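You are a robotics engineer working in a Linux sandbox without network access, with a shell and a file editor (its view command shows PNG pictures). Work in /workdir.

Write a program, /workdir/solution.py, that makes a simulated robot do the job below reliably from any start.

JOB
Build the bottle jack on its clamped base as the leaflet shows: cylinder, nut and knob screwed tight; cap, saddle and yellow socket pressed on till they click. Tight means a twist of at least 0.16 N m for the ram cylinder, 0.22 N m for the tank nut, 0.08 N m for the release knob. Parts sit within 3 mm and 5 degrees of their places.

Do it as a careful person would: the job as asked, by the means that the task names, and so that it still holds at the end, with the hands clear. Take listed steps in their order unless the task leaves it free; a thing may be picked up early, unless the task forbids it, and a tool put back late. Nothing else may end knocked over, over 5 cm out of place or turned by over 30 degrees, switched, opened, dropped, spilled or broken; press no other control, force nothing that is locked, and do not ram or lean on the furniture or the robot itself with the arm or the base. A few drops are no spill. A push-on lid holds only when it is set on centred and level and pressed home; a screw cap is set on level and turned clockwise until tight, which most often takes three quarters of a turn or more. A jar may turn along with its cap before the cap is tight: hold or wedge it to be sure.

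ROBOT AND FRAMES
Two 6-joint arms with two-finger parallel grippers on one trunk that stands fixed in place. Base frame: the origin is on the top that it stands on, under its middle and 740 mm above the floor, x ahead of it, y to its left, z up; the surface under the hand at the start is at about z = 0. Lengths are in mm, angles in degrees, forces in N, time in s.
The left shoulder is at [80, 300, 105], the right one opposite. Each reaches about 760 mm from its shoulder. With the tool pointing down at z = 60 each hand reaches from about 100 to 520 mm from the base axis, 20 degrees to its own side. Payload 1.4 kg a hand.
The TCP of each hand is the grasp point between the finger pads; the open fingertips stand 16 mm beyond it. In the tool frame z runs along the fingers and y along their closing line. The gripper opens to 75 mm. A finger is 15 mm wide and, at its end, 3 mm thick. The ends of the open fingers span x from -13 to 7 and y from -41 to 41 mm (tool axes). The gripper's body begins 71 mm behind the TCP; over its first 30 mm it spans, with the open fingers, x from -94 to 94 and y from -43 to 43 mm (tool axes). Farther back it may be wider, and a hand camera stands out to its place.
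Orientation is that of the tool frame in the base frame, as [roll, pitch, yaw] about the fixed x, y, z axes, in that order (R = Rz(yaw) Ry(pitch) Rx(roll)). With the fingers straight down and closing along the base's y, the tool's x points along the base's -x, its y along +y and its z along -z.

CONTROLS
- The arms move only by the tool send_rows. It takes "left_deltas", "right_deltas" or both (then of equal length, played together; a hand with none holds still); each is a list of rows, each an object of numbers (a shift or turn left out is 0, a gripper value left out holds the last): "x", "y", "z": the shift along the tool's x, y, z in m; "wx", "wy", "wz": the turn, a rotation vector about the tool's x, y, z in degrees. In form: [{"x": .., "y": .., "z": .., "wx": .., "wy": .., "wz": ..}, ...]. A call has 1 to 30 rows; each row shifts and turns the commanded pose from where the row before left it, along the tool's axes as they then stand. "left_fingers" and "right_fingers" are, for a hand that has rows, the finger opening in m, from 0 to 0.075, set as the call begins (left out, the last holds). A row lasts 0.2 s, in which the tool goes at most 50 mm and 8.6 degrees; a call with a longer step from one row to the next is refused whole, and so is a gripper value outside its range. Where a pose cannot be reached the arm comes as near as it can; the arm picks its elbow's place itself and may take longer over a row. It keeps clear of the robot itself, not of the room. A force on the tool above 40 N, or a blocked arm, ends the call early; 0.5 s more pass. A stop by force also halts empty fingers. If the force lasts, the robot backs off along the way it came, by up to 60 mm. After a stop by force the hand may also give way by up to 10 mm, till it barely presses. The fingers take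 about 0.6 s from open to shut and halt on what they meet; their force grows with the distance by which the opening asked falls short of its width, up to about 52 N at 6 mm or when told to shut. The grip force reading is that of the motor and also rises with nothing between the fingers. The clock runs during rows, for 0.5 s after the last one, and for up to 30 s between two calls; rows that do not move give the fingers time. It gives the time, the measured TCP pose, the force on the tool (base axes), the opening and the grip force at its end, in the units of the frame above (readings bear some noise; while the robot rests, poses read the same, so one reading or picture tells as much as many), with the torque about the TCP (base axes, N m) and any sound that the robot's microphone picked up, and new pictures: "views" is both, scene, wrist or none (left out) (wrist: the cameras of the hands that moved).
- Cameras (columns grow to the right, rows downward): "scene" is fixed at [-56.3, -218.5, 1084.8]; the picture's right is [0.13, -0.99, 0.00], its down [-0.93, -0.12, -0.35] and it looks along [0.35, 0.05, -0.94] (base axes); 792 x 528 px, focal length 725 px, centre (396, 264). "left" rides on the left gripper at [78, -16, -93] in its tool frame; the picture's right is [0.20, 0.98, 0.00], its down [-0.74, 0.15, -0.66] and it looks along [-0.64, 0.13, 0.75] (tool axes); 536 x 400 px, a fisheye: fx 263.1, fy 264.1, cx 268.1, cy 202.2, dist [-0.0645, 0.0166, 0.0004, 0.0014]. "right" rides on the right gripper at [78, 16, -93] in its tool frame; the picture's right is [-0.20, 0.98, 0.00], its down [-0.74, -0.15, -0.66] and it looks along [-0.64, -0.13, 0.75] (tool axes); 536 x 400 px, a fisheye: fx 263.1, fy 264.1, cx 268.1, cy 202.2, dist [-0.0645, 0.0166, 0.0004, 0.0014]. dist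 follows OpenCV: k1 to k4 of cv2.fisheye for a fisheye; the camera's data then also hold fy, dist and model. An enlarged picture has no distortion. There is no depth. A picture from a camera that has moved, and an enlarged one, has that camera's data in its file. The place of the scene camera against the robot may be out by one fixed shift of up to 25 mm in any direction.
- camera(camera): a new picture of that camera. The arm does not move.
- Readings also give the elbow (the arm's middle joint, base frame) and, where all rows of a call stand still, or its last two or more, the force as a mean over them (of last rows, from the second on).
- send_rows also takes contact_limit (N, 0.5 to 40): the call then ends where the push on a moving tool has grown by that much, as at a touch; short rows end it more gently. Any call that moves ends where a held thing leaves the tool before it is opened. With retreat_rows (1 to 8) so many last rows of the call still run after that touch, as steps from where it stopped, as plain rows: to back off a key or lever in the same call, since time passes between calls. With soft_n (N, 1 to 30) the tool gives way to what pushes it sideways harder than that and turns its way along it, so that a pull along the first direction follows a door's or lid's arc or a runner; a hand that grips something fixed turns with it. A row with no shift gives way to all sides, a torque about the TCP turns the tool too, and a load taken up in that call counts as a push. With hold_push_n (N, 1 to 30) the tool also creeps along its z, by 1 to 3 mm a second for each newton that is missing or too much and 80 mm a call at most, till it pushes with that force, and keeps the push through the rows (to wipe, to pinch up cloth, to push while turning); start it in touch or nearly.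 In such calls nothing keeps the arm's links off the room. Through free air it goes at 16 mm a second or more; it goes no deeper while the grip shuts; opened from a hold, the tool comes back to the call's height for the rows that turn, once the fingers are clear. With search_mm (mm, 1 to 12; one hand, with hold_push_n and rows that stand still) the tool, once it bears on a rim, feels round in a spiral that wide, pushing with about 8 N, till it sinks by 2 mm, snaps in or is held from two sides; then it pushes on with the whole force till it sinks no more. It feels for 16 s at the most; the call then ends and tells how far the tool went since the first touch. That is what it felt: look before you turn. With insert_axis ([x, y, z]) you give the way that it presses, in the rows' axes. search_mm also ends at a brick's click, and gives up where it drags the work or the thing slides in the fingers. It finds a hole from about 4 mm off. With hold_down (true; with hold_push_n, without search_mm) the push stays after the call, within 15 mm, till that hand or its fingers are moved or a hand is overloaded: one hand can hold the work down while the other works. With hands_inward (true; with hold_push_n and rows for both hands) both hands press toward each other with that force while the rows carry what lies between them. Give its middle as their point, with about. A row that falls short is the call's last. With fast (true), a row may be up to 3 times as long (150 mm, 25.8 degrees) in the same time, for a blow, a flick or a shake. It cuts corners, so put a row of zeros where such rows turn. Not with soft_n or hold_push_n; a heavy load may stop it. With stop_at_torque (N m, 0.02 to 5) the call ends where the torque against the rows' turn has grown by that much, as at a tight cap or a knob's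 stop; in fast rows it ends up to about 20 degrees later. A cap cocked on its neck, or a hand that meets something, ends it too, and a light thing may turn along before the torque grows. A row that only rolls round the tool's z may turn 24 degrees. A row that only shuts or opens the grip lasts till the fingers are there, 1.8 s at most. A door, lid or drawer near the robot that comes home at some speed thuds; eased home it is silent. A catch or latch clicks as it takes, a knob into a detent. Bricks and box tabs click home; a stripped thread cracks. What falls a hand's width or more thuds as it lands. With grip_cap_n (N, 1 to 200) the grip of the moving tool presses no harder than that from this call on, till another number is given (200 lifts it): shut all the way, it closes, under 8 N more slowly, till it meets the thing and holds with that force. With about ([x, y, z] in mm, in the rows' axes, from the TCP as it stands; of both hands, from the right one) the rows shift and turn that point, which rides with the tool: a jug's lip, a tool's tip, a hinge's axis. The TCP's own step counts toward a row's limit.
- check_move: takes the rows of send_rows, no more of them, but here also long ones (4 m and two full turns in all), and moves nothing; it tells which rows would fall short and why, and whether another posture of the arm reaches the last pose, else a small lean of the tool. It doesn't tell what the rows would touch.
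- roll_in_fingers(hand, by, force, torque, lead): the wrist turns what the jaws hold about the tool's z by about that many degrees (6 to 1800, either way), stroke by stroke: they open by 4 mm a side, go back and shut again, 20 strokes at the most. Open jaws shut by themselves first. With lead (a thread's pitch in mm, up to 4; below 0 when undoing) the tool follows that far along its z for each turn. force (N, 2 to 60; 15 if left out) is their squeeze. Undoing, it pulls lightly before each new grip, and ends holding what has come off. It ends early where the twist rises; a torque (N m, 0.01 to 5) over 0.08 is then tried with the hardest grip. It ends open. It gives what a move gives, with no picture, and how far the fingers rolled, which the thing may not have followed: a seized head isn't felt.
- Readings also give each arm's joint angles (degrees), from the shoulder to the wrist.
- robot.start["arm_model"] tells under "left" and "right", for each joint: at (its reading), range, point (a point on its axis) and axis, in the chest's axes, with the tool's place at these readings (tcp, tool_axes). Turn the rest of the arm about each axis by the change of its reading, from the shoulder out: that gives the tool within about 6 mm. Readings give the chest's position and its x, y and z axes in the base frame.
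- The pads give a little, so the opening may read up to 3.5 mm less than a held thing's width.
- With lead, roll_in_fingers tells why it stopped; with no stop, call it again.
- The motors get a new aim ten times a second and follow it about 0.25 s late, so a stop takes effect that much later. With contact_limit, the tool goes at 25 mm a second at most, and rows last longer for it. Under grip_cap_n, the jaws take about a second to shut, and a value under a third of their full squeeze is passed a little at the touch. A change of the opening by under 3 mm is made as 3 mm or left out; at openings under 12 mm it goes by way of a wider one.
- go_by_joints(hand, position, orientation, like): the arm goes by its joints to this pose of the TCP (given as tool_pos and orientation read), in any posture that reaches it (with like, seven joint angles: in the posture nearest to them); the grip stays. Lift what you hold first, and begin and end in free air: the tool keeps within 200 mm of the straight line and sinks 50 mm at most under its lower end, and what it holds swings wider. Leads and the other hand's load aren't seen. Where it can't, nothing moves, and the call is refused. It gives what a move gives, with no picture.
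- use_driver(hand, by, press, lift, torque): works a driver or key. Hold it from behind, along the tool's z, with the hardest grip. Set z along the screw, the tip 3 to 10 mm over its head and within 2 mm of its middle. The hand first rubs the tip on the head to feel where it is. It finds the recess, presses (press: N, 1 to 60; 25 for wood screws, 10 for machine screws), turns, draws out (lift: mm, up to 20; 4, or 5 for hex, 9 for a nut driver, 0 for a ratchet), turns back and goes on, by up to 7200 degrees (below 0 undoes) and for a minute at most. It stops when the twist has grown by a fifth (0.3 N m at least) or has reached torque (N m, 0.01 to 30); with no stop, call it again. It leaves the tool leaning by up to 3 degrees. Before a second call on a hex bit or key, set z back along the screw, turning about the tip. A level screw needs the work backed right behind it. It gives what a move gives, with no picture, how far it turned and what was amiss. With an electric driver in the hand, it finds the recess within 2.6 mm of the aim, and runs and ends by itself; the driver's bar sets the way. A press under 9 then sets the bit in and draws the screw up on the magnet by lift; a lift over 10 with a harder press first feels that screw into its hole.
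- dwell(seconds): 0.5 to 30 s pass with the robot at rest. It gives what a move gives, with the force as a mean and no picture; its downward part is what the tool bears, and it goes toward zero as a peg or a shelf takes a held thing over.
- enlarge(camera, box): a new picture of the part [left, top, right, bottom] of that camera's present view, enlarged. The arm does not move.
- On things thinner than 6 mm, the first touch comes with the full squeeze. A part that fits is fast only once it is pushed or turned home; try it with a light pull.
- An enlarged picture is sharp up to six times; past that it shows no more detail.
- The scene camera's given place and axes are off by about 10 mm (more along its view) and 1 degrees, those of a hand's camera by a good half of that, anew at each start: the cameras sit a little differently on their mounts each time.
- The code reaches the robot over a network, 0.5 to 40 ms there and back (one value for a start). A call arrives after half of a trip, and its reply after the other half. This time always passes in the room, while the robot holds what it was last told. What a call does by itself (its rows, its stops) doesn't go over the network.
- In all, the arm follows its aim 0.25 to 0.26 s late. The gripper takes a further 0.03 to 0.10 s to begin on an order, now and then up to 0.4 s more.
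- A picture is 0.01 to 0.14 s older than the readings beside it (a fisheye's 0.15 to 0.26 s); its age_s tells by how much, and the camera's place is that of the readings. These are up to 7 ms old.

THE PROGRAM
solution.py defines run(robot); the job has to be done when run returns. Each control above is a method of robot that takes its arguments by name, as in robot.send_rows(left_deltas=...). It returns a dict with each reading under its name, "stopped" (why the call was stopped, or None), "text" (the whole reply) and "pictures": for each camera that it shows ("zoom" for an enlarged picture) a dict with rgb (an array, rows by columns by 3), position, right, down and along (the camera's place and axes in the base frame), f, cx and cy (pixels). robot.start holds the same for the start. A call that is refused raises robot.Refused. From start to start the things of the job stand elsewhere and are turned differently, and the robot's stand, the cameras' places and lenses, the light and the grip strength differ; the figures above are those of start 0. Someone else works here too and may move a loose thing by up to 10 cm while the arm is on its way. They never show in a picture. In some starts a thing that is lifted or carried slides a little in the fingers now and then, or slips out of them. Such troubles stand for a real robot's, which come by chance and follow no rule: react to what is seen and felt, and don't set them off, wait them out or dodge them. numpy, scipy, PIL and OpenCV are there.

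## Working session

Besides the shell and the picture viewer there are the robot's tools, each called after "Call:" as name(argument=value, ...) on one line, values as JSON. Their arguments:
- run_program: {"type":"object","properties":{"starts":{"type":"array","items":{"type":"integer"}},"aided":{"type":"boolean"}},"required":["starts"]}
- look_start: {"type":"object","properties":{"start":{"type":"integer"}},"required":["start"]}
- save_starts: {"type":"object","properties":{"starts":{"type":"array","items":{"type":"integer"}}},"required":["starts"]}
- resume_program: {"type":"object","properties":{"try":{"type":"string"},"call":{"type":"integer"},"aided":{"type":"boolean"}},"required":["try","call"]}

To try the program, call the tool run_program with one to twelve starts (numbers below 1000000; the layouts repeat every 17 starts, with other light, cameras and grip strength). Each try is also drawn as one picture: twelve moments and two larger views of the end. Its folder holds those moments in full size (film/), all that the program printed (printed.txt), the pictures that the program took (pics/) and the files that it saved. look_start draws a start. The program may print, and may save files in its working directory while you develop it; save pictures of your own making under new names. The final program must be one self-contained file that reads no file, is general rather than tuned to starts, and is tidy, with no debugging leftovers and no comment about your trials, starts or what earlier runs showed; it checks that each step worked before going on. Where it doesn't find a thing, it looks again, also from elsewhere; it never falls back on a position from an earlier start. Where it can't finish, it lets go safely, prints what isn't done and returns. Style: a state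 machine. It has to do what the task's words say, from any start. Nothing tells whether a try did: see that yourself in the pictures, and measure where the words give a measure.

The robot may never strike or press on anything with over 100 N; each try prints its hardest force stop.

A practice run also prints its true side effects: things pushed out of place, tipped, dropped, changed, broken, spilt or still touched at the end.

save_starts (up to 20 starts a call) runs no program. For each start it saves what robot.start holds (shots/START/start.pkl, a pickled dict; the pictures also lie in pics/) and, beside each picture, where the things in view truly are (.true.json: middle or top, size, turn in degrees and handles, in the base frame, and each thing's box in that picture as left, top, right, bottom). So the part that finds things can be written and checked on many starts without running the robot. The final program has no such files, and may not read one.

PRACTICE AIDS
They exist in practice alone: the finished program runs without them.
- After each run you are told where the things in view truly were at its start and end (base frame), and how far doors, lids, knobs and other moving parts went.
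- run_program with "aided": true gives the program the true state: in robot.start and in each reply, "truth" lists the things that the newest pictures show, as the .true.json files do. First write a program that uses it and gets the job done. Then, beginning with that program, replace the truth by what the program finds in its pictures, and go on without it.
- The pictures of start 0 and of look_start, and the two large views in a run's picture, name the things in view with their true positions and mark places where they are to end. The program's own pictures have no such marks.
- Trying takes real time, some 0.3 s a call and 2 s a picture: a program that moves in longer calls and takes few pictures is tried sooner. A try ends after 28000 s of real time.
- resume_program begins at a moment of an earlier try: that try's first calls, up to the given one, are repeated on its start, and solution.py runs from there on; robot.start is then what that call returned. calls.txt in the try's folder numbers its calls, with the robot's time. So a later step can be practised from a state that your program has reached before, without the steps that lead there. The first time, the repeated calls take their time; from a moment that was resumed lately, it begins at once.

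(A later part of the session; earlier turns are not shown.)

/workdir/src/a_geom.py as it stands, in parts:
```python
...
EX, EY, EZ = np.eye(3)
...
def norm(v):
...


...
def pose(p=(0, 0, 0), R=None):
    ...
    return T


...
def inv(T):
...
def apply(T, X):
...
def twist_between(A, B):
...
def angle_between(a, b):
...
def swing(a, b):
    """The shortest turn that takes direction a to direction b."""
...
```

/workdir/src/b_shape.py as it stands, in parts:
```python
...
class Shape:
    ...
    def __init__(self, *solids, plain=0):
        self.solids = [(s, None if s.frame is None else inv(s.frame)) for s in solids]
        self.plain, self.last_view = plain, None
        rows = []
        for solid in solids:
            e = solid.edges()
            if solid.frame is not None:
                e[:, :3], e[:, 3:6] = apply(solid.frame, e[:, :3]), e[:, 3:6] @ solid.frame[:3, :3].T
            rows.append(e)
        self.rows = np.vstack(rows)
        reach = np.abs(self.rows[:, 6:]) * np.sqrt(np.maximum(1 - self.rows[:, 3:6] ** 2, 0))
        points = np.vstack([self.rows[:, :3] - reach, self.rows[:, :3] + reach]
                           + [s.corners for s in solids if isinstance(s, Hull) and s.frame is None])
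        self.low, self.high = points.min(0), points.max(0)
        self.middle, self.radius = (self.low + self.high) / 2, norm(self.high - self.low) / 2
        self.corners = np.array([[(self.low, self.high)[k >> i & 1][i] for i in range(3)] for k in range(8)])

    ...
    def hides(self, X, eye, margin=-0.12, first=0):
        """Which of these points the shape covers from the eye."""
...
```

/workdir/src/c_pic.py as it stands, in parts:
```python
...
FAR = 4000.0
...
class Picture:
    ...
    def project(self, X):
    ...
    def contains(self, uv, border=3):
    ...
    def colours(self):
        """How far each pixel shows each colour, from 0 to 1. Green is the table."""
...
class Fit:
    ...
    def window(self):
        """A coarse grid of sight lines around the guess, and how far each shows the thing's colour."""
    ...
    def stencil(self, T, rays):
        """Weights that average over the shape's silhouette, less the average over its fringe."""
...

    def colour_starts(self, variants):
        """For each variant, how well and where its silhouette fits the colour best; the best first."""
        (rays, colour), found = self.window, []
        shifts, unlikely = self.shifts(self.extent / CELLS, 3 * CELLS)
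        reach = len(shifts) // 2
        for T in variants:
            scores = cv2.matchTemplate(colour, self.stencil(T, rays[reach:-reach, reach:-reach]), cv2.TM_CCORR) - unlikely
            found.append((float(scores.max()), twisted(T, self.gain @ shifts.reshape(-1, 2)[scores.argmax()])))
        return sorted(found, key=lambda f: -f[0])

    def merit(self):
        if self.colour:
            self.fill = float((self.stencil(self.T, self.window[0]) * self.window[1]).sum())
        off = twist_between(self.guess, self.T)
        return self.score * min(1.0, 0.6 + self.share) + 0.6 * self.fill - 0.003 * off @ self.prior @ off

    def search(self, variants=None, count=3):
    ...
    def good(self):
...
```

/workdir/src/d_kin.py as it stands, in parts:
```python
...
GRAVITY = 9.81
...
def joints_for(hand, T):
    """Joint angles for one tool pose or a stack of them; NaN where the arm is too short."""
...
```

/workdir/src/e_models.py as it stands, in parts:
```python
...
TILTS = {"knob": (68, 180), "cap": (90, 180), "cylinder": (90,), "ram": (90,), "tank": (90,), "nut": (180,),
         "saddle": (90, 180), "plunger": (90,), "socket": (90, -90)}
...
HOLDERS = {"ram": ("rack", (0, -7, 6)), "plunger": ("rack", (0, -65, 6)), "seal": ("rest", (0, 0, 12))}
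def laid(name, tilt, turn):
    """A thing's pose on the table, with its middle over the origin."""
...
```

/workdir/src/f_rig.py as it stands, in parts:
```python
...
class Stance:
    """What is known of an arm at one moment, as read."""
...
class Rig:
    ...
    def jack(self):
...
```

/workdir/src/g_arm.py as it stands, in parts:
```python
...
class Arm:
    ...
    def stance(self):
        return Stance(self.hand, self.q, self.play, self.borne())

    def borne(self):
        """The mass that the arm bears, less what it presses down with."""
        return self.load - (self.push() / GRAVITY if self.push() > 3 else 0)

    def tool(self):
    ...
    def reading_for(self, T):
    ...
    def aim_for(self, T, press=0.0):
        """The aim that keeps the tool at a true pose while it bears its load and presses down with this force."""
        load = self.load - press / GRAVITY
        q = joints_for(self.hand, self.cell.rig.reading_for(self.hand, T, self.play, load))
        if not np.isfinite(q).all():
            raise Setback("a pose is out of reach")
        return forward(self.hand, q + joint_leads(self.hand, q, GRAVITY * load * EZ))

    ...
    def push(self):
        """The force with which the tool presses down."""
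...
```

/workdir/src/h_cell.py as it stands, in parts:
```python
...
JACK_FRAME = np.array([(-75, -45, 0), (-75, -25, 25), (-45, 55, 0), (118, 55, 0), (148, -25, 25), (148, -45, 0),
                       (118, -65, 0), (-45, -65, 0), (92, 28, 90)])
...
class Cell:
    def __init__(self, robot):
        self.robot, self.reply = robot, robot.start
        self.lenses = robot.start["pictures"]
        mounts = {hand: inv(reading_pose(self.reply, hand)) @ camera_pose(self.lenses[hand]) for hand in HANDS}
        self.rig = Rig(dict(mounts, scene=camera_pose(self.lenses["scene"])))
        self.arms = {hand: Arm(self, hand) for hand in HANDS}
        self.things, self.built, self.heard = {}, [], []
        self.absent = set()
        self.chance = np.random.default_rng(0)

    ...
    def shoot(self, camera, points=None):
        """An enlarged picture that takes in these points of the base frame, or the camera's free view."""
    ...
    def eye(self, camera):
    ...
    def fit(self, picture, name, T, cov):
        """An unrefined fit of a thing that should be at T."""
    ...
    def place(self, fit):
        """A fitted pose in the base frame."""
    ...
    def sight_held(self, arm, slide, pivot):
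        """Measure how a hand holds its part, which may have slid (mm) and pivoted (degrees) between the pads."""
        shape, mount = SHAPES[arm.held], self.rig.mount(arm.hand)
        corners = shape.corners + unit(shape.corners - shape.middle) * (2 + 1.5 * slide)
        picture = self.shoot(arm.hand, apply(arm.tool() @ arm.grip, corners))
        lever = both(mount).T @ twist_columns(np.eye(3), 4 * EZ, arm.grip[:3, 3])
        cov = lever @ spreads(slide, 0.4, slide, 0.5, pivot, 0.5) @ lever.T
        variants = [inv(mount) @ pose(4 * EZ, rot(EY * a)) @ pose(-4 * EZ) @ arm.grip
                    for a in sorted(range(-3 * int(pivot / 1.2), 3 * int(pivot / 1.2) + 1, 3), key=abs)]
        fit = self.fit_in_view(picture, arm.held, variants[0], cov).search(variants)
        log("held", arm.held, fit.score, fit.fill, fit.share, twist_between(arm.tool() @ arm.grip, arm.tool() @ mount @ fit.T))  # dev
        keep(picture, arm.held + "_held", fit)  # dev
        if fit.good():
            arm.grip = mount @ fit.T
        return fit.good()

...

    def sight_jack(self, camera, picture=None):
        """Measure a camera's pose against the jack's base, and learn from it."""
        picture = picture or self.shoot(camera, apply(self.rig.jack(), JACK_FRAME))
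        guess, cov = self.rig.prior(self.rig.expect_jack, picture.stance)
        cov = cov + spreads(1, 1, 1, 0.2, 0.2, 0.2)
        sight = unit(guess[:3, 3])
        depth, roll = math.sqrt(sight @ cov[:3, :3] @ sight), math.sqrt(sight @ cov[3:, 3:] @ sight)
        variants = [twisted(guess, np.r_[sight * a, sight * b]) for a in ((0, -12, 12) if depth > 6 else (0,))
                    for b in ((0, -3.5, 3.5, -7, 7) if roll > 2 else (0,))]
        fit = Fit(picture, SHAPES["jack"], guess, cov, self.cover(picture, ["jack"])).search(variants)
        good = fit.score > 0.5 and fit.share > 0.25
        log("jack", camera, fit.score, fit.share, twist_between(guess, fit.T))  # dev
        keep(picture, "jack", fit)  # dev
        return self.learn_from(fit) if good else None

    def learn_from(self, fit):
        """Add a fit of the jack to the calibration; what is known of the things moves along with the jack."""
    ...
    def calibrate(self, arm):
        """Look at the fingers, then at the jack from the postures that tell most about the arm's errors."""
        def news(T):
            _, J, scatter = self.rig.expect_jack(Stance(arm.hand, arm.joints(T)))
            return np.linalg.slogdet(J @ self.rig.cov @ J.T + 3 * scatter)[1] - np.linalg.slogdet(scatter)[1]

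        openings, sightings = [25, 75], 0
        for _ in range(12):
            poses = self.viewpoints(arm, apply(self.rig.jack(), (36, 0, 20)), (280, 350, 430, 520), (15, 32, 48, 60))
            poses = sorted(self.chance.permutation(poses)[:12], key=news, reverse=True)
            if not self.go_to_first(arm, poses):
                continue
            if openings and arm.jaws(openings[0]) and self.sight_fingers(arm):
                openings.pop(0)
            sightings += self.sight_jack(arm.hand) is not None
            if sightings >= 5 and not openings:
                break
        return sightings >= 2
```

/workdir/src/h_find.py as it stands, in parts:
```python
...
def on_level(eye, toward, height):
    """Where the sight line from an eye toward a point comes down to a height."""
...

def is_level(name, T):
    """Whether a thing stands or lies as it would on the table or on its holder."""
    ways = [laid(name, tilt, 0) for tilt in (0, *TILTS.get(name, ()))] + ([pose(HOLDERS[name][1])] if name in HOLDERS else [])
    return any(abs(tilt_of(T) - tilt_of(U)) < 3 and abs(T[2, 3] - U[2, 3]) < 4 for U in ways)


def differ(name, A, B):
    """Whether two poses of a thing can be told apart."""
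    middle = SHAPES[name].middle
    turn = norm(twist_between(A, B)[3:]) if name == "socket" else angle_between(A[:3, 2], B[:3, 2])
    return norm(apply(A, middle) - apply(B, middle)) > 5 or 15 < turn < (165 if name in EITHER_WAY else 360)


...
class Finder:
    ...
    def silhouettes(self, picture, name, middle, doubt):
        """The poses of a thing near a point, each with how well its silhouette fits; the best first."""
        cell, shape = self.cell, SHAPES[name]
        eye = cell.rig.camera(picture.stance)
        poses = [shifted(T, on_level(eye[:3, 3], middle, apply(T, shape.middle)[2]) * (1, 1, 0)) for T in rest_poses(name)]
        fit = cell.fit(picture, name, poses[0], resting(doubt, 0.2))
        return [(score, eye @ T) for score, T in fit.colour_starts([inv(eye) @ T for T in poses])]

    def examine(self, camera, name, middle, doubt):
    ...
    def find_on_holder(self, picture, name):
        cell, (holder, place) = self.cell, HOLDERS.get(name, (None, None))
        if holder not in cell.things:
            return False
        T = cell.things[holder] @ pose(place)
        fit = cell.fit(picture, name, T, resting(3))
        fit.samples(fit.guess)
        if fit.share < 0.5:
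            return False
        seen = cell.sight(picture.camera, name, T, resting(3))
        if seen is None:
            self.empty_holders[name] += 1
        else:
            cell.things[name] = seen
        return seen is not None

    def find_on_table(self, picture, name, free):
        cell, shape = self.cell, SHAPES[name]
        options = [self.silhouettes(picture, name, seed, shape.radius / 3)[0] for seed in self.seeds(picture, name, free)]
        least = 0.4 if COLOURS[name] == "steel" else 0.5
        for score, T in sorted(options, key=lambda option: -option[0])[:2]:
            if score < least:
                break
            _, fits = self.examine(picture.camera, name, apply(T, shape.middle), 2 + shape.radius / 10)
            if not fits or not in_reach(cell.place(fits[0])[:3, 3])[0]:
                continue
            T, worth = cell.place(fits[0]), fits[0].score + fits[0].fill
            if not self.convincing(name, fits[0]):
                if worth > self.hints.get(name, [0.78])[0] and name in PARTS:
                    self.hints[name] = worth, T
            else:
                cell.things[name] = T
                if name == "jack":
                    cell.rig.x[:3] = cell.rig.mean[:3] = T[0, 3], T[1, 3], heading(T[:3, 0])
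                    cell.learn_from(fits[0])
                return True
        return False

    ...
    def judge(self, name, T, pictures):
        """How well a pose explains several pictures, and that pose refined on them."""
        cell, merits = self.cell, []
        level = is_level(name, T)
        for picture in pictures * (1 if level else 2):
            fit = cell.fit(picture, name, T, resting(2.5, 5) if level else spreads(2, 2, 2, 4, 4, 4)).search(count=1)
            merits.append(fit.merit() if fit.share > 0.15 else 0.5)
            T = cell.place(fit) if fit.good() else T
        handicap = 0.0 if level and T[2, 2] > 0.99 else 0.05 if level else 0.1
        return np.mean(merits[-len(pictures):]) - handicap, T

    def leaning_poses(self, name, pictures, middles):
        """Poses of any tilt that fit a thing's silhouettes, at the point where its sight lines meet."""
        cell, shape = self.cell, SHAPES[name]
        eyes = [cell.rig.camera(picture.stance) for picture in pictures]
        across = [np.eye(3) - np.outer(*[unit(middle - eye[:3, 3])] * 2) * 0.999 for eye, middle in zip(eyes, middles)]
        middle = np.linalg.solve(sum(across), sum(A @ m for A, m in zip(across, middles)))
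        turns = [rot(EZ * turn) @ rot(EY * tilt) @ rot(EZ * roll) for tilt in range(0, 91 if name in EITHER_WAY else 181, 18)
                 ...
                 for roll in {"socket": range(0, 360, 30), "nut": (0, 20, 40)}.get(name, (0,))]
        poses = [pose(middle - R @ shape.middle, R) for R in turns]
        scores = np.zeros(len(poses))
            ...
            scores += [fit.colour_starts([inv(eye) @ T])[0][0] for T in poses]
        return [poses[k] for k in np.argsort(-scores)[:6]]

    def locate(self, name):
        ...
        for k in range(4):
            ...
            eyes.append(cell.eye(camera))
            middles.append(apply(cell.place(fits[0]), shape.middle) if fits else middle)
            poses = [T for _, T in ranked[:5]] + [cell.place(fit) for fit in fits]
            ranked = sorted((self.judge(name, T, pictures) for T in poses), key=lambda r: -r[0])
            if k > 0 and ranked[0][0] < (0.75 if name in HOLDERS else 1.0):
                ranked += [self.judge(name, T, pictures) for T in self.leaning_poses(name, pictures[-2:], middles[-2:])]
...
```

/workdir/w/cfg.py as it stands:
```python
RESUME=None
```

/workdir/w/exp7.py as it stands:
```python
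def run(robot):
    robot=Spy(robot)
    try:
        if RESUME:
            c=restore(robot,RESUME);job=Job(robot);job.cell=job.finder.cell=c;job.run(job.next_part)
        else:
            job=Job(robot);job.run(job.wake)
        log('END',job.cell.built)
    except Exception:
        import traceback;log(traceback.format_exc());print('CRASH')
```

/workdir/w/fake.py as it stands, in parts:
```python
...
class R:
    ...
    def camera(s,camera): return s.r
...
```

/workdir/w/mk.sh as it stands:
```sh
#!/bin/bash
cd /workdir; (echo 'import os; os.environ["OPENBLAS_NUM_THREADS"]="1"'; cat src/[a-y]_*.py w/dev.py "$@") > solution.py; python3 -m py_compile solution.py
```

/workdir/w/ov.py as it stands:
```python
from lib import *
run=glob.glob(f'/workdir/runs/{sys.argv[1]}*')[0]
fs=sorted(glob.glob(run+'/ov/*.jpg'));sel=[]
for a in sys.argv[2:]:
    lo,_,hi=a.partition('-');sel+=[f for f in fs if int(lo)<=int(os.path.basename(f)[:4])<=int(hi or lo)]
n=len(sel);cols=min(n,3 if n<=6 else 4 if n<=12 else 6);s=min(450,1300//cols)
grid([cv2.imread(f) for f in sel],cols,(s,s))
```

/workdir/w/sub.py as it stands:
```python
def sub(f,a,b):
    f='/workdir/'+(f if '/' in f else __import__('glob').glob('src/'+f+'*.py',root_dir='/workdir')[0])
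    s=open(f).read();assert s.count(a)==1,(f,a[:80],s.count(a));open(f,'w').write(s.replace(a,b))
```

```bash
cd /workdir/w; python3 - <<'E'
from sub import sub
s=open('/workdir/src/h_find.py').read()
a=s.index('def is_level(');b=s.index('def differ(')
s=s[:a]+'''def levelled(name, T, eye):
    """The nearest pose, along the sight line, in which a thing can rest on the table or on its holder."""
    ways = [laid(name, tilt, 0) for tilt in (0, *TILTS.get(name, ()))] + ([pose(HOLDERS[name][1])] if name in HOLDERS else [])
    U = min(ways, key=lambda U: angle_between(T[2, :3], U[2, :3]) + abs(T[2, 3] - U[2, 3]) / 100)
    return pose(on_level(eye, T[:3, 3], U[2, 3]), swing(T[:3, :3] @ U[2, :3], EZ) @ T[:3, :3])


def is_level(name, T):
    off = twist_between(T, levelled(name, T, T[:3, 3] + FAR * EZ))
    return abs(off[2]) < 4 and norm(off[3:]) < 3


'''+s[b:]
open('/workdir/src/h_find.py','w').write(s)
sub('h_f','''        return [(score, eye @ T) for score, T in fit.colour_starts([inv(eye) @ T for T in poses])]
''','''        return [(score, levelled(name, eye @ T, eye[:3, 3])) for score, T in fit.colour_starts([inv(eye) @ T for T in poses])]
''')
sub('h_f','''            cell.things[name] = seen
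        return seen is not None''','''            cell.things[name] = pose(on_level(cell.eye(picture.camera), seen[:3, 3], T[2, 3]), T[:3, :3])
        return seen is not None''')
sub('h_f','''            T, worth = cell.place(fits[0]), fits[0].score + fits[0].fill
''','''            T, worth = levelled(name, cell.place(fits[0]), cell.eye(picture.camera)), fits[0].score + fits[0].fill
''')
sub('h_f','''            T = cell.place(fit) if fit.good() else T
''','''            if fit.good():
                T = levelled(name, cell.place(fit), cell.rig.camera(picture.stance)[:3, 3]) if level else cell.place(fit)
''')
sub('g_','''        return Stance(self.hand, self.q, self.play, self.borne())

    def borne(self):
        """The mass that the arm bears, less what it presses down with."""
        return self.load - (self.push() / GRAVITY if self.push() > 3 else 0)
''','''        return Stance(self.hand, self.q, self.play, self.load)
''')
sub('g_','self.play, self.borne())\n\n    def aim_for','self.play, self.load)\n\n    def aim_for')
sub('g_','''        load = self.load - press / GRAVITY
        q = joints_for(self.hand, self.cell.rig.reading_for(self.hand, T, self.play, load))
''','''        q = joints_for(self.hand, self.reading_for(T))
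''')
sub('g_','GRAVITY * load * EZ))','(GRAVITY * self.load - press) * EZ))')
sub('h_c','''        picture = picture or self.shoot(camera, apply(self.rig.jack(), JACK_FRAME))
''','''        picture = self.shoot(camera, apply(self.rig.jack(), JACK_FRAME))
''')
sub('h_c','def sight_jack(self, camera, picture=None):','def sight_jack(self, camera):')
sub('h_c','''        return self.learn_from(fit) if good else None
''','''        self.scene_share += good * fit.share * (camera == "scene")
        return self.learn_from(fit) if good else None
''')
sub('h_c','self.absent = set()\n','self.absent, self.scene_share = set(), 0.0\n')
sub('h_c','''            if sightings >= 5 and''','''            if self.scene_share < 0.8:
                self.sight_jack("scene")
            if sightings >= 5 and''')
E
cd ..; w/lg 024_start101 76 140 | grep -v '^[0-9]* >' | cut -c1-190;  w/lg 024_start101 760 784 | cut -c1-150; w/mk.sh w/cfg.py w/exp7.py
```

```text
77 examine right knob [458.76 -277.29 -0.53] [(0.64, 0.92, 1.0, 0), (0.27, 0.81, 1.0, 68), (0.26, 0.75, 1.0, 68), (0.22, 0.72, 1.0, 68), (0.21, 0.73, 1.0, 68)]
77 locate knob right [(1.21, [459.0, -277.0, -1.0], 0), (0.72, [489.0, -288.0, 4.0], 68), (0.69, [489.0, -276.0, 4.0], 68), (0.66, [481.0, -303.0, 4.0], 68)]
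79 examine right knob [457.95 -277.03 -1.35] [(0.65, 0.95, 1.0, 0), (0.3, 0.82, 1.0, 68), (0.28, 0.82, 1.0, 68), (0.28, 0.8, 1.0, 68), (0.29, 0.77, 1.0, 68)]
79 locate knob right [(1.21, [458.0, -277.0, -2.0], 0), (0.59, [489.0, -276.0, 4.0], 68), (0.56, [465.0, -246.0, 4.0], 68), (0.54, [475.0, -252.0, 3.0], 68)]
79 STATE plan knob
79 PLAN knob -1.24 [('right', 10, np.float64(37.0), [314.0, -320.0, 22.0], np.int64(120))]
79 STATE take knob
82 sight right knob 0.19 0.0 1.0 [2.83 -3.3 -0.73 0. 0.15 -0.04]
82 SETBACK take the knob is not where it was
82 STATE recover knob
83 STATE locate knob
86 locate knob right [(0.15, [458.0, -277.0, -2.0], 0)]
88 locate knob right [(0.15, [458.0, -277.0, -2.0], 0), (0.05, [449.0, -282.0, 29.0], 144), (0.05, [453.0, -285.0, 29.0], 144), (0.04, [468.0, -277.0, 29.0], 144)]
88 STATE seek knob
89 wide scene
90 examine scene knob [448.53 -328.4 3.67] [(0.5, 0.61, 0.86, 68), (0.19, 0.71, 0.71, 68), (0.21, 0.64, 0.69, 68), (0.17, 0.68, 0.64, 68), (0.15, 0.65, 0.97, 68)]
92 wide right
93 examine right knob [450.05 -329.29 3.47] [(0.4, 0.73, 1.0, 68), (0.31, 0.67, 1.0, 0), (0.21, 0.68, 1.0, 68), (0.22, 0.66, 1.0, 180), (0.16, 0.7, 0.98, 68)]
95 wide right
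96 examine right knob [416.17 -362.8 4.09] [(0.37, 0.75, 1.0, 68), (0.34, 0.77, 1.0, 68), (0.22, 0.82, 0.93, 68), (0.21, 0.68, 1.0, 68), (0.18, 0.6, 0.73, 68)]
98 examine right knob [450.39 -329.75 3.22] [(0.41, 0.69, 1.0, 68), (0.27, 0.62, 1.0, 0), (0.21, 0.67, 1.0, 68), (0.15, 0.72, 0.83, 68), (0.19, 0.64, 1.0, 180)]
98 locate knob right [(0.79, [451.0, -330.0, 3.0], 68), (0.64, [418.0, -339.0, -0.0], 0), (0.57, [431.0, -340.0, 33.0], 180), (0.53, [406.0, -340.0, 4.0], 68)]
100 examine right knob [448.35 -331.08 3.43] [(0.33, 0.8, 1.0, 68), (0.25, 0.71, 0.9, 68), (0.31, 0.57, 1.0, 68), (0.21, 0.68, 0.92, 68), (0.15, 0.68, 0.88, 68)]
100 locate knob right [(0.79, [449.0, -331.0, 3.0], 68), (0.56, [418.0, -339.0, -0.0], 0), (0.53, [408.0, -359.0, 3.0], 68), (0.53, [416.0, -367.0, 4.0], 68)]
100 STATE locate knob
103 examine right knob [449.06 -330.28 3.68] [(0.33, 0.78, 1.0, 68), (0.21, 0.79, 0.91, 68), (0.3, 0.55, 1.0, 68), (0.19, 0.65, 1.0, 68), (0.22, 0.47, 0.86, 68)]
103 locate knob right [(0.78, [450.0, -331.0, 3.0], 69), (0.61, [418.0, -367.0, 3.0], 68), (0.54, [426.0, -315.0, 3.0], 68), (0.52, [403.0, -357.0, 3.0], 68)]
105 examine right knob [447.93 -327.54 2.91] [(0.44, 0.7, 0.9, 68), (0.32, 0.67, 0.77, 0), (0.26, 0.69, 0.89, 68), (0.22, 0.65, 0.65, 68), (0.22, 0.65, 0.65, 68)]
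105 locate knob right [(0.8, [449.0, -328.0, 2.0], 69), (0.59, [442.0, -320.0, 4.0], 68), (0.58, [417.0, -343.0, 0.0], 0), (0.56, [447.0, -324.0, 11.0], 90)]
105 STATE plan knob
105 PLAN knob -1000.0 []
105 PLAN knob -9.23 [('right', 50, np.float64(32.0), [155.0, -118.0, 3.0], 0), ('right', 40, np.float64(35.0), [314.0, -320.0, 22.0], np.int64(120))]
105 STATE take knob
108 sight right knob 0.47 0.68 1.0 [2.39 -2.71 0.22 0. -0.09 -2.14]
110 sight right knob 0.47 0.63 1.0 [1.79 -0.59 -0.72 0.03 -0.01 -1.92]
114 sight right knob 0.47 0.39 0.72 [1.89 1.17 -0.85 0.11 0.04 3.3]
117 held knob 0.56 0.36 0.84 [0.08 -0.69 -2.22 -0.92 2.05 -0.36]
117 STATE carry knob
119 held knob 0.61 0.25 0.85 [-0.11 -0.33 -1.34 -0.51 2.18 -0.4]
133 STATE locate knob
136 examine right knob [87.69 -124.76 1.57] [(0.46, 0.94, 0.9, 68), (0.2, 0.76, 0.88, 68), (0.24, 0.56, 1.0, 68), (0.24, 0.56, 1.0, 68), (0.18, 0.53, 1.0, 68)]
136 locate knob right [(0.98, [88.0, -125.0, -0.0], 68), (0.72, [87.0, -120.0, 3.0], 68), (0.54, [129.0, -141.0, 2.0], 68), (0.48, [112.0, -145.0, 3.0], 68)]
138 examine right knob [86.09 -127.95 2.34] [(0.42, 0.95, 1.0, 68), (0.28, 0.88, 1.0, 68), (0.25, 0.86, 1.0, 180), (0.21, 0.82, 1.0, 68), (0.2, 0.84, 1.0, 68)]
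138 locate knob right [(1.03, [85.0, -124.0, -0.0], 68), (0.65, [87.0, -118.0, 4.0], 68), (0.64, [131.0, -110.0, 3.0], 68), (0.59, [108.0, -120.0, 33.0], 180)]
138 STATE plan knob
138 PLAN knob -2.76 [('right', 40, np.float64(35.0), [314.0, -320.0, 22.0], np.int64(120))]
138 STATE take knob
760 sight right ram 0.7 0.04 0.25 [-0.23 0.27 0.82 0.02 -0.08 -0.]
761 > r 3 1346.7 [-0.3 -1. 164.1] tilt [0.1 0.8] F [0.5 -0.5 0.1] L [1.4 0.9 2.1] Tz 0.03 w 28.8 50.6
762 > r 3 1347.8 [-0.7 -0.3 161.] tilt [0.3 0.3] F [2.7 -0. 0.7] L [1.4 1. 4.] Tz 0.02 w 28.8 51.2
763 > r 3 1349.0 [-0.6 -0.4 160.7] tilt [0.2 0.2] F [2.1 -0.2 0.5] L [1.7 0.9 3.] Tz 0.05 w 28.8 51.1
764 > r 3 1350.1 [-0.7 0.4 159.8] tilt [0.2 0.1] F [0.8 -0.3 0.1] L [1.2 0.8 2.6] Tz 0.01 w 28.8 50.7
765 > r 3 1351.2 [-0.7 0.9 157.9] tilt [0.2 -0.] F [1.6 -0.1 0.3] L [0.1 0.8 3.1] Tz 0.01 w 28.8 50.8
766 > r 3 1352.3 [-0.8 0.8 156.8] tilt [0.3 -0.2] F [2.6 0. 1.2] L [-0.8 0.7 2.9] Tz 0.01 w 28.8 50.4
766 entered [-0.24 0.96 4.75] [-0.6 -0.17 152.02]
767 > r 3 1353.5 [-0.9 0.9 154.5] tilt [0.3 -0.1] F [1.5 -0.1 1.] L [-0.5 0.5 3.2] Tz -0.03 w 28.8 50.5
768 > r 3 1354.6 [-0.8 0.8 153.6] tilt [0.2 -0.4] F [0.5 -0.1 -0.1] L [0. 0.3 2.] Tz -0.01 w 28.8 50.6
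769 > r 3 1355.7 [-0.8 1.2 153.1] tilt [0.2 -0.4] F [1.4 -0.2 1.7] L [-0.2 0.6 0.5] Tz 0.04 w 28.8 50.2
770 > r 3 1356.9 [-1.2 1.9 153.7] tilt [0.3 -0.8] F [1.6 -0.2 2.9] L [0. 0.4 -1.4] Tz 0.0 w 28.8 51.4
771 > r 3 1358.0 [-1.1 2.1 153.7] tilt [0.3 -1.1] F [1.4 -0.2 4.1] L [0.4 0.5 -3.2] Tz 0.02 w 28.8 51.2
772 held saddle 0.63 0.36 0.65 [-0.24 0.11 0.16 0.08 0.13 0.01]
772 stalled [-0.59 2.04 1.83] -0.0
772 STATE fasten saddle
773 > r 5 1359.7 [-0.6 1.2 153.5] tilt [0.2 -0.5] F [-1.2 -0.2 4.7] L [-10.6 -1.5 -12.7] Tz -0.02 w 28.8 51.0
774 > r 4 1361.0 [-0.7 1.7 153.6] tilt [0.2 -0.4] F [0.7 0.5 7.8] L [-14.5 -1.6 -17.3] Tz 0.0 w 28.8 50.5
775 > r 4 1362.3 [-0.2 1.5 153.4] tilt [0.1 -0.3] F [0.6 0.2 10.] L [-17.8 -3.2 -21.3] Tz 0.02 w 28.8 51.1
776 > r 4 1363.7 [-0. 0.8 152.9] tilt [0. 0.] F [-1.5 -0.3 9.5] L [-21.3 -3. -25.5] Tz 0.01 w 28.8 50.5
777 > r 4 1365.0 [0.2 0.5 153.1] tilt [-0. -0.2] F [-0.6 -0.1 12.8] L [-24.4 -3.9 -30.] Tz -0.01 w 28.8 51.1
778 > r 3 1366.1 [0.4 1. 152.3] tilt [-0.1 -0.2] F [0.2 0.1 14.9] L [-28.6 -3.7 -32.9] Tz -0.01 w 28.8 51.2 heard: snap
779 > r 10 1368.7 [-0.3 0.9 152.1] tilt [0.1 -0.] F [-1.9 0.6 -1.3] L [-0.1 0.2 0.2] Tz 0.0 w 28.8 51.4
780 > r 3 cap=200 fingers=0.04 1369.8 [-0.2 1.5 151.9] tilt [0.1 -0.2] F [1.4 0.2 1.] L [-0.6 0.2 0.4] Tz -0.04 w 40.0 0.1
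781 > r 7 1371.8 [0.8 -14.3 200.6] tilt [0.2 18.] F [-0.2 -0.4 -1.4] L [0.2 0.3 2.7] Tz 0.06 w 40.0 0.0
781 STATE check saddle
782 jack right 0.74 0.62 [0.15 0.44 0.24 -0.02 -0.01 0.04]
783 sight right ram 0.0 0.0 0.01 [0. 0. -0. 0. -0. -0.]
784 sight right saddle 0.68 0.46 1.0 [0.64 0.38 0.07 0.4 -0.63 0.07]
784 CHECK saddle [0.64 0.38 0.07 0.4 -0.63 0.07]
784 STATE next_part saddle
784 SNAPSHOT plunger 784
784 STATE locate plunger
```

```bash
cd /workdir; w/lg 024_start101 106 134 | grep '>' | cut -c1-150; cd w; python3 ov.py 024_start101 79 93 103 108 114 117 119 136
```

```text
106 > r 3 cap=200 fingers=0.04 213.4 [139.2 13.1 124.6] tilt [-34.4 22.3] F [-0.5 0.8 0.4] L [0.8 0.1 -1.] Tz 0.0 w 40.0 0.0
107 > r 22 218.8 [72. 59.4 55.2] tilt [-7.8 17.3] F [-1.9 -0.4 0.2] L [-0.5 -0.1 -2.7] Tz 0.05 w 40.0 0.1
109 > r 5 220.4 [69.8 66.1 35.] tilt [-7. 16.7] F [-2.6 0.2 0.2] L [0.3 -0.2 -0.9] Tz -0.02 w 40.0 0.0
111 > r 4 221.9 [68.8 73.6 22.5] tilt [-6.3 17.6] F [-0.4 -0.4 1.2] L [-1.3 0.8 -2.] Tz 0.0 w 40.0 0.1
112 > r 3 223.1 [67.7 72.8 19.] tilt [-6.4 17.6] F [0.5 -0.4 0.8] L [-1.3 0.8 -2.] Tz 0.04 w 40.0 0.0
113 > r 3 cap=35 fingers=0.0 224.8 [67.9 73.3 18.5] tilt [-6.3 17.7] F [-0.4 -0.1 0.5] L [-1.7 1.2 -1.6] Tz 0.0 w 22.7 34.2
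115 > r 3 226.1 [56.9 100.8 0.9] tilt [21.2 -49.] F [-1.3 -0.2 0.3] L [1. -0.3 1.1] Tz 0.02 w 22.7 34.0
116 > r 6 227.8 [56.1 97.6 16.5] tilt [21.2 -48.8] F [0.1 -0.4 -2.2] L [3.9 -1.2 6.4] Tz 0.03 w 22.7 34.3
118 > r 23 233.3 [-153.1 -200.4 16.9] tilt [10.5 -51.] F [0.2 0.1 0.7] L [-0.5 -2.3 -0.7] Tz -0.01 w 22.7 34.5
120 > r 4 234.9 [-148.8 -203.5 13.8] tilt [7.6 -52.4] F [1. 1.4 0.1] L [0.6 -0.7 1.1] Tz 0.03 w 22.7 34.6
121 > r 3 236.0 [-149.6 -202. 10.8] tilt [7.6 -52.5] F [-0. -1.1 -0.5] L [0.4 -0.7 1.] Tz -0.03 w 22.7 34.2
122 > r 3 237.2 [-150.7 -203.7 8.2] tilt [7.7 -52.5] F [0.7 0.7 0.8] L [1.7 -1.6 0.2] Tz 0.05 w 22.7 34.1
123 > r 3 238.3 [-149.8 -203.5 5.9] tilt [7.9 -52.5] F [-0.7 0.8 0.7] L [2.1 -1.4 0.3] Tz -0.03 w 22.7 34.3
124 > r 3 239.4 [-149.3 -202. 5.2] tilt [7.9 -52.5] F [-0.8 0.6 0.4] L [1.6 -1.1 -0.4] Tz -0.01 w 22.7 34.0
125 > r 3 240.6 [-149.5 -201.9 2.3] tilt [7.8 -52.5] F [0. 0.2 0.4] L [1. -1. 0.3] Tz -0.01 w 22.7 33.5
126 > r 3 241.7 [-149.4 -202.1 1.1] tilt [7.7 -52.5] F [0.5 0.8 0.8] L [1.2 -1. 0.7] Tz 0.05 w 22.7 33.8
127 > r 3 242.8 [-150.2 -202. 0.6] tilt [7.7 -52.5] F [0.1 -0.5 0.6] L [0.6 -1.5 0.] Tz 0.03 w 22.7 34.7
128 > r 3 244.0 [-148.8 -202.4 -1.4] tilt [7.7 -52.5] F [0.5 0.2 0.4] L [0.7 -0.7 -0.1] Tz 0.02 w 22.7 34.2
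129 > r 3 245.1 [-149. -202.2 -1.2] tilt [7.6 -52.6] F [-0.2 -0.2 3.1] L [0.6 0.2 -1.6] Tz 0.03 w 22.7 34.4
130 > r 3 246.2 [-149.4 -202. -1.2] tilt [7.7 -52.7] F [-0.2 -2.6 6.2] L [0.4 0.9 -4.6] Tz 0.04 w 22.7 34.0
131 > r 3 247.4 [-149.1 -202.5 -1.4] tilt [7.8 -52.6] F [1. -1.4 0.6] L [0.4 0.3 0.1] Tz 0.0 w 22.7 34.1
132 > r 3 cap=200 fingers=0.034 248.7 [-146.3 -202.2 -0.6] tilt [7.6 -52.7] F [0.7 -2.1 1.7] L [0.2 2.9 -0.2] Tz -0.01 w 33.6 0.2
133 > r 7 250.7 [-145.1 -246.7 48.5] tilt [-1.3 22.] F [0.7 -0.4 -1.2] L [0.3 -0.7 2.] Tz 0.03 w 33.9 0.1
```

View /workdir/w/t.png

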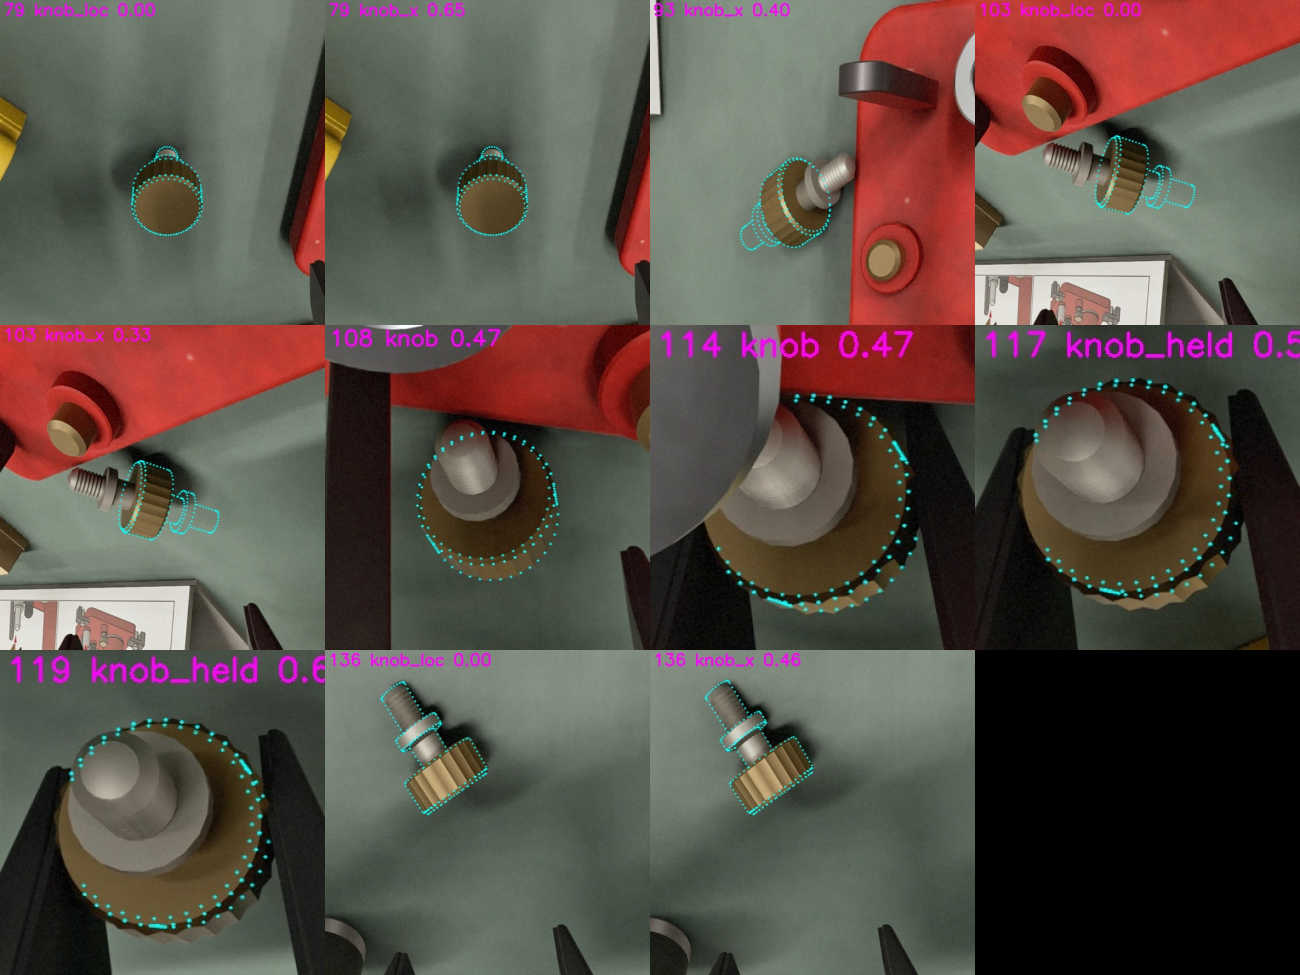

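```bash
cd /workdir/w; python3 - <<'E'
from sub import sub
sub('b_','''        self.rows = np.vstack(rows)
''','''        self.rows, coloured = np.vstack(rows), np.vstack(rows[plain:])[:, :3]
        self.heart = (coloured.min(0) + coloured.max(0)) / 2
''')
sub('c_','''            self.fill = float((self.stencil(self.T, self.window[0]) * self.window[1]).sum())
''','''            self.fill = float((self.stencil(self.T, self.window[0]) * self.window[1]).sum())
        if self.shape.plain:
            self.fill -= 2 * max(self.table_within() - 0.08, 0)
''')
sub('c_','''    def colour_starts(self''','''    def table_within(self):
        """The share of the whole silhouette in which the bare table shows."""
        rays = self.window[0].reshape(-1, 3)
        uv = self.picture.project(rays[self.shape.hides(apply(inv(self.T), FAR * rays), inv(self.T)[:3, 3], 0)])
        u, v = np.round(uv[self.picture.contains(uv)]).astype(int).T
        return float(self.picture.colours["green"][v, u].sum() / max(len(uv), 1))

    def colour_starts(self''')
sub('h_f','poses = [pose(middle - R @ shape.middle, R) for R in turns]','poses = [pose(middle - R @ shape.heart, R) for R in turns]')
sub('h_f','middles.append(apply(cell.place(fits[0]), shape.middle) if fits else middle)','middles.append(apply(cell.place(fits[0]), shape.heart) if fits else middle)')
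sub('h_f','np.argsort(-scores)[:6]]','np.argsort(-scores)[:10]]')
sub('h_f','''            if k > 0 and ranked[0][0] < (0.75''','''            if k > 0 and fits and ranked[0][0] < (0.75''')
E
cd ..; w/mk.sh w/cfg.py w/exp7.py
```

```text
(no output)
```

Call:
run_program(starts=[102,103,104,105,106,107])

```text
start 102: the program ran to its end; ended at 1350 s after 735 calls; force stops 0; side effects: none; picture: runs/025_start102/film.png
truly, at the start (base frame, mm): tank seal middle [282.0, -246.0, 14.0], turned -81.0 degrees; jack ram middle [345.0, 170.0, 77.0], turned -59.0 degrees; oil tank middle [410.0, 345.0, 50.0], turned -23.0 degrees; pump plunger middle [295.0, 140.0, 36.0], turned -59.0 degrees; overload valve cap middle [285.0, -39.0, 8.0], turned 4.0 degrees; release knob middle [260.0, -119.0, 17.0], turned 131.0 degrees; ram cylinder middle [442.0, -23.0, 56.0], turned 68.0 degrees; tank nut middle [113.0, 35.0, 12.0], turned -74.0 degrees; jack saddle middle [210.0, -67.0, 8.0], turned 104.0 degrees; handle socket middle [484.0, 89.0, 16.0], turned -169.0 degrees; valve stand middle [430.0, -200.0, 11.0], turned -90.0 degrees; tube rack middle [351.0, 174.0, 13.0], turned -59.0 degrees; seal rest middle [282.0, -246.0, 6.0], turned -81.0 degrees; leaflet middle [599.0, -386.0, 133.0], turned -84.0 degrees
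truly, at the end (base frame, mm): tank seal middle [374.0, 37.0, 20.0], turned -30.0 degrees; jack ram middle [374.0, 36.0, 89.0], turned -75.0 degrees; oil tank middle [374.0, 36.0, 72.0], turned -81.0 degrees; pump plunger middle [295.0, 140.0, 36.0], turned -59.0 degrees; overload valve cap middle [408.0, -14.0, 32.0], turned -9.0 degrees; release knob middle [334.0, -14.0, 39.0], turned 133.0 degrees; ram cylinder middle [374.0, 36.0, 74.0], turned 85.0 degrees; tank nut middle [374.0, 36.0, 133.0], turned -32.0 degrees; jack saddle middle [210.0, -67.0, 8.0], turned 104.0 degrees; handle socket middle [484.0, 89.0, 16.0], turned -169.0 degrees; seal rest middle [282.0, -246.0, 6.0], turned -81.0 degrees
fasten: stopped in row 22 (left hand): the held thing left the tool; the commanded pose is now the measured one
seek: the nut is not to be seen
seek: the nut is not to be seen
seek: the nut is not to be seen
Not done: nut, saddle, plunger, socket

start 103: the program ran to its end; ended at 1054 s after 599 calls; force stops 0; side effects: ja ram is still touched; picture: runs/025_start103/film.png
truly, at the start (base frame, mm): tank seal middle [230.0, 37.0, 14.0], turned -122.0 degrees; jack ram middle [705.0, 211.0, 77.0], turned -139.0 degrees; oil tank middle [490.0, 21.0, 50.0], turned 25.0 degrees; pump plunger middle [667.0, 255.0, 36.0], turned -139.0 degrees; overload valve cap middle [220.0, -17.0, 8.0], turned -124.0 degrees; release knob middle [342.0, 276.0, 17.0], turned -96.0 degrees; ram cylinder middle [477.0, 397.0, 56.0], turned 12.0 degrees; tank nut middle [456.0, 270.0, 12.0], turned -17.0 degrees; jack saddle middle [129.0, 61.0, 8.0], turned -152.0 degrees; handle socket middle [370.0, 372.0, 16.0], turned -13.0 degrees; leaflet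 middle [457.0, -236.0, 133.0], turned -136.0 degrees; valve stand middle [375.0, -21.0, 11.0], turned -135.0 degrees; seal rest middle [230.0, 37.0, 6.0], turned -122.0 degrees; tube rack middle [709.0, 206.0, 13.0], turned -139.0 degrees
truly, at the end (base frame, mm): jack ram middle [502.0, 185.0, 89.0], turned -126.0 degrees; oil tank middle [490.0, 21.0, 50.0], turned 25.0 degrees; pump plunger middle [666.0, 255.0, 36.0], turned -139.0 degrees; release knob middle [438.0, 178.0, 39.0], turned -109.0 degrees; ram cylinder middle [502.0, 185.0, 74.0], turned 28.0 degrees; tank nut middle [456.0, 270.0, 12.0], turned -17.0 degrees; jack saddle middle [129.0, 61.0, 8.0], turned -152.0 degrees; handle socket middle [370.0, 372.0, 16.0], turned -13.0 degrees; tube rack middle [709.0, 206.0, 13.0], turned -139.0 degrees; valve stand middle [375.0, -21.0, 11.0], turned -135.0 degrees; seal rest middle [230.0, 37.0, 6.0], turned -122.0 degrees; leaflet middle [457.0, -236.0, 133.0], turned -136.0 degrees
carry: the ram does not go onto its seat
carry: no clear way for the arm
put_aside: no clear way for the arm
carry: no clear way for the arm
put_aside: no clear way for the arm
carry: no clear way for the arm
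put_aside: no clear way for the arm
carry: no clear way for the arm
put_aside: no clear way for the arm
carry: no clear way for the arm
put_aside: no clear way for the arm
carry: no clear way for the arm
finish: no clear way for the arm
finish: no clear way for the arm
finish: no clear way for the arm
Not done: ram, tank, nut, saddle, plunger, socket

start 104: the program ran to its end; ended at 1387 s after 747 calls; force stops 0; side effects: none; picture: runs/025_start104/film.png
truly, at the start (base frame, mm): tank seal middle [327.0, -514.0, 14.0], turned -126.0 degrees; jack ram middle [404.0, -8.0, 77.0], turned -83.0 degrees; oil tank middle [140.0, -20.0, 50.0], turned -29.0 degrees; pump plunger middle [347.0, -15.0, 36.0], turned -83.0 degrees; overload valve cap middle [273.0, -151.0, 8.0], turned -21.0 degrees; release knob middle [233.0, -250.0, 17.0], turned 106.0 degrees; ram cylinder middle [409.0, 101.0, 56.0], turned 14.0 degrees; tank nut middle [331.0, 147.0, 12.0], turned 109.0 degrees; jack saddle middle [120.0, -479.0, 8.0], turned 13.0 degrees; handle socket middle [304.0, -382.0, 16.0], turned 128.0 degrees; valve stand middle [430.0, -400.0, 11.0], turned -90.0 degrees; leaflet middle [591.0, -453.0, 133.0], turned -93.0 degrees; seal rest middle [327.0, -514.0, 6.0], turned -126.0 degrees; tube rack middle [411.0, -7.0, 13.0], turned -83.0 degrees
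truly, at the end (base frame, mm): tank seal middle [374.0, -164.0, 20.0], turned 0.0 degrees; jack ram middle [374.0, -164.0, 89.0], turned -91.0 degrees; oil tank middle [375.0, -164.0, 72.0], turned -88.0 degrees; pump plunger middle [347.0, -15.0, 36.0], turned -83.0 degrees; overload valve cap middle [408.0, -214.0, 32.0], turned -3.0 degrees; release knob middle [334.0, -214.0, 39.0], turned 167.0 degrees; ram cylinder middle [374.0, -164.0, 74.0], turned 15.0 degrees; tank nut middle [374.0, -164.0, 133.0], turned 85.0 degrees; jack saddle middle [120.0, -479.0, 8.0], turned 13.0 degrees; handle socket middle [304.0, -382.0, 16.0], turned 128.0 degrees; seal rest middle [327.0, -514.0, 6.0], turned -126.0 degrees; valve stand middle [430.0, -400.0, 11.0], turned -90.0 degrees
fasten: stopped in row 22 (right hand): the held thing left the tool; the commanded pose is now the measured one
seek: the nut is not to be seen
seek: the nut is not to be seen
seek: the nut is not to be seen
Not done: nut, saddle, plunger, socket

start 105: the program ran to its end; ended at 1483 s after 902 calls; force stops 0; side effects: none; picture: runs/025_start105/film.png
truly, at the start (base frame, mm): tank seal middle [209.0, -428.0, 14.0], turned -124.0 degrees; jack ram middle [387.0, 88.0, 77.0], turned -91.0 degrees; oil tank middle [301.0, 1.0, 50.0], turned 170.0 degrees; pump plunger middle [329.0, 89.0, 36.0], turned -91.0 degrees; overload valve cap middle [257.0, -355.0, 8.0], turned 101.0 degrees; release knob middle [354.0, -286.0, 17.0], turned 87.0 degrees; ram cylinder middle [277.0, -180.0, 56.0], turned -13.0 degrees; tank nut middle [625.0, 129.0, 12.0], turned 20.0 degrees; jack saddle middle [492.0, -68.0, 8.0], turned -70.0 degrees; handle socket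 middle [220.0, -274.0, 16.0], turned -16.0 degrees; valve stand middle [430.0, -300.0, 11.0], turned -90.0 degrees; tube rack middle [394.0, 87.0, 13.0], turned -91.0 degrees; leaflet middle [614.0, -405.0, 133.0], turned -85.0 degrees; seal rest middle [209.0, -428.0, 6.0], turned -124.0 degrees
truly, at the end (base frame, mm): tank seal middle [374.0, -64.0, 20.0], turned 30.0 degrees; jack ram middle [374.0, -64.0, 89.0], turned -105.0 degrees; oil tank middle [375.0, -64.0, 72.0], turned 171.0 degrees; pump plunger middle [372.0, -156.0, 54.0], turned -120.0 degrees; overload valve cap middle [408.0, -114.0, 32.0], turned 148.0 degrees; release knob middle [334.0, -114.0, 39.0], turned 134.0 degrees; tank nut middle [374.0, -64.0, 133.0], turned -27.0 degrees; jack saddle middle [374.0, -64.0, 160.0], turned -114.0 degrees; handle socket middle [379.0, -156.0, 90.0], turned -90.0 degrees; seal rest middle [209.0, -428.0, 6.0], turned -124.0 degrees
carry: no clear way for the arm
carry: no clear way for the arm
put_aside: no clear way for the arm
take: the nut is not where it was
fasten: stopped in row 3 (left hand): the held thing left the tool; the commanded pose is now the measured one
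The jack is built.

start 106: the program ran to its end; ended at 1441 s after 776 calls; force stops 0; side effects: none; picture: runs/025_start106/film.png
truly, at the start (base frame, mm): tank seal middle [169.0, -168.0, 14.0], turned -93.0 degrees; jack ram middle [399.0, 313.0, 77.0], turned -91.0 degrees; oil tank middle [161.0, 176.0, 50.0], turned -74.0 degrees; pump plunger middle [341.0, 314.0, 36.0], turned -91.0 degrees; overload valve cap middle [476.0, 182.0, 8.0], turned 10.0 degrees; release knob middle [519.0, -110.0, 17.0], turned 119.0 degrees; ram cylinder middle [169.0, 437.0, 56.0], turned 34.0 degrees; tank nut middle [244.0, 327.0, 12.0], turned 95.0 degrees; jack saddle middle [264.0, -317.0, 8.0], turned 95.0 degrees; handle socket middle [305.0, -93.0, 16.0], turned 53.0 degrees; tube rack middle [406.0, 313.0, 13.0], turned -91.0 degrees; valve stand middle [430.0, -100.0, 11.0], turned -90.0 degrees; leaflet middle [659.0, -187.0, 133.0], turned -88.0 degrees; seal rest middle [169.0, -168.0, 6.0], turned -93.0 degrees
truly, at the end (base frame, mm): tank seal middle [374.0, 135.0, 20.0], turned -45.0 degrees; jack ram middle [374.0, 136.0, 89.0], turned -120.0 degrees; oil tank middle [374.0, 136.0, 72.0], turned -90.0 degrees; pump plunger middle [341.0, 314.0, 36.0], turned -91.0 degrees; overload valve cap middle [408.0, 86.0, 32.0], turned 59.0 degrees; release knob middle [334.0, 86.0, 39.0], turned -137.0 degrees; ram cylinder middle [374.0, 136.0, 74.0], turned 33.0 degrees; tank nut middle [374.0, 136.0, 133.0], turned -21.0 degrees; jack saddle middle [264.0, -317.0, 8.0], turned 95.0 degrees; handle socket middle [305.0, -93.0, 16.0], turned 53.0 degrees; tube rack middle [406.0, 313.0, 13.0], turned -91.0 degrees; seal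 rest middle [169.0, -168.0, 6.0], turned -93.0 degrees
take: the cap is not where it was
fasten: stopped in row 22 (left hand): the held thing left the tool; the commanded pose is now the measured one
seek: the nut is not to be seen
seek: the nut is not to be seen
seek: the nut is not to be seen
Not done: nut, saddle, plunger, socket

start 107: the program ran to its end; ended at 1492 s after 765 calls; force stops 0; side effects: none; picture: runs/025_start107/film.png
truly, at the start (base frame, mm): tank seal middle [364.0, -352.0, 14.0], turned -59.0 degrees; jack ram middle [353.0, 250.0, 77.0], turned -119.0 degrees; oil tank middle [297.0, 393.0, 50.0], turned -1.0 degrees; pump plunger middle [303.0, 278.0, 36.0], turned -119.0 degrees; overload valve cap middle [443.0, -42.0, 8.0], turned -165.0 degrees; release knob middle [520.0, -167.0, 17.0], turned -141.0 degrees; ram cylinder middle [332.0, -125.0, 56.0], turned 90.0 degrees; tank nut middle [248.0, 67.0, 12.0], turned 152.0 degrees; jack saddle middle [266.0, -14.0, 8.0], turned 71.0 degrees; handle socket middle [157.0, -188.0, 16.0], turned 109.0 degrees; tube rack middle [359.0, 246.0, 13.0], turned -119.0 degrees; seal rest middle [364.0, -352.0, 6.0], turned -59.0 degrees; valve stand middle [430.0, -200.0, 11.0], turned -90.0 degrees; leaflet middle [661.0, -202.0, 133.0], turned -92.0 degrees
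truly, at the end (base frame, mm): tank seal middle [374.0, 36.0, 20.0], turned 105.0 degrees; jack ram middle [374.0, 36.0, 89.0], turned -150.0 degrees; oil tank middle [374.0, 37.0, 72.0], turned -76.0 degrees; pump plunger middle [302.0, 278.0, 36.0], turned -119.0 degrees; overload valve cap middle [408.0, -14.0, 32.0], turned -90.0 degrees; release knob middle [334.0, -14.0, 39.0], turned -156.0 degrees; tank nut middle [374.0, 36.0, 133.0], turned 136.0 degrees; jack saddle middle [266.0, -14.0, 8.0], turned 71.0 degrees; handle socket middle [157.0, -188.0, 16.0], turned 109.0 degrees; seal rest middle [364.0, -352.0, 6.0], turned -59.0 degrees; tube rack middle [359.0, 246.0, 13.0], turned -119.0 degrees
fasten: stopped in row 4 (left hand): the held thing left the tool; the commanded pose is now the measured one
seek: the nut is not to be seen
seek: the nut is not to be seen
seek: the nut is not to be seen
Not done: nut, saddle, plunger, socket
```

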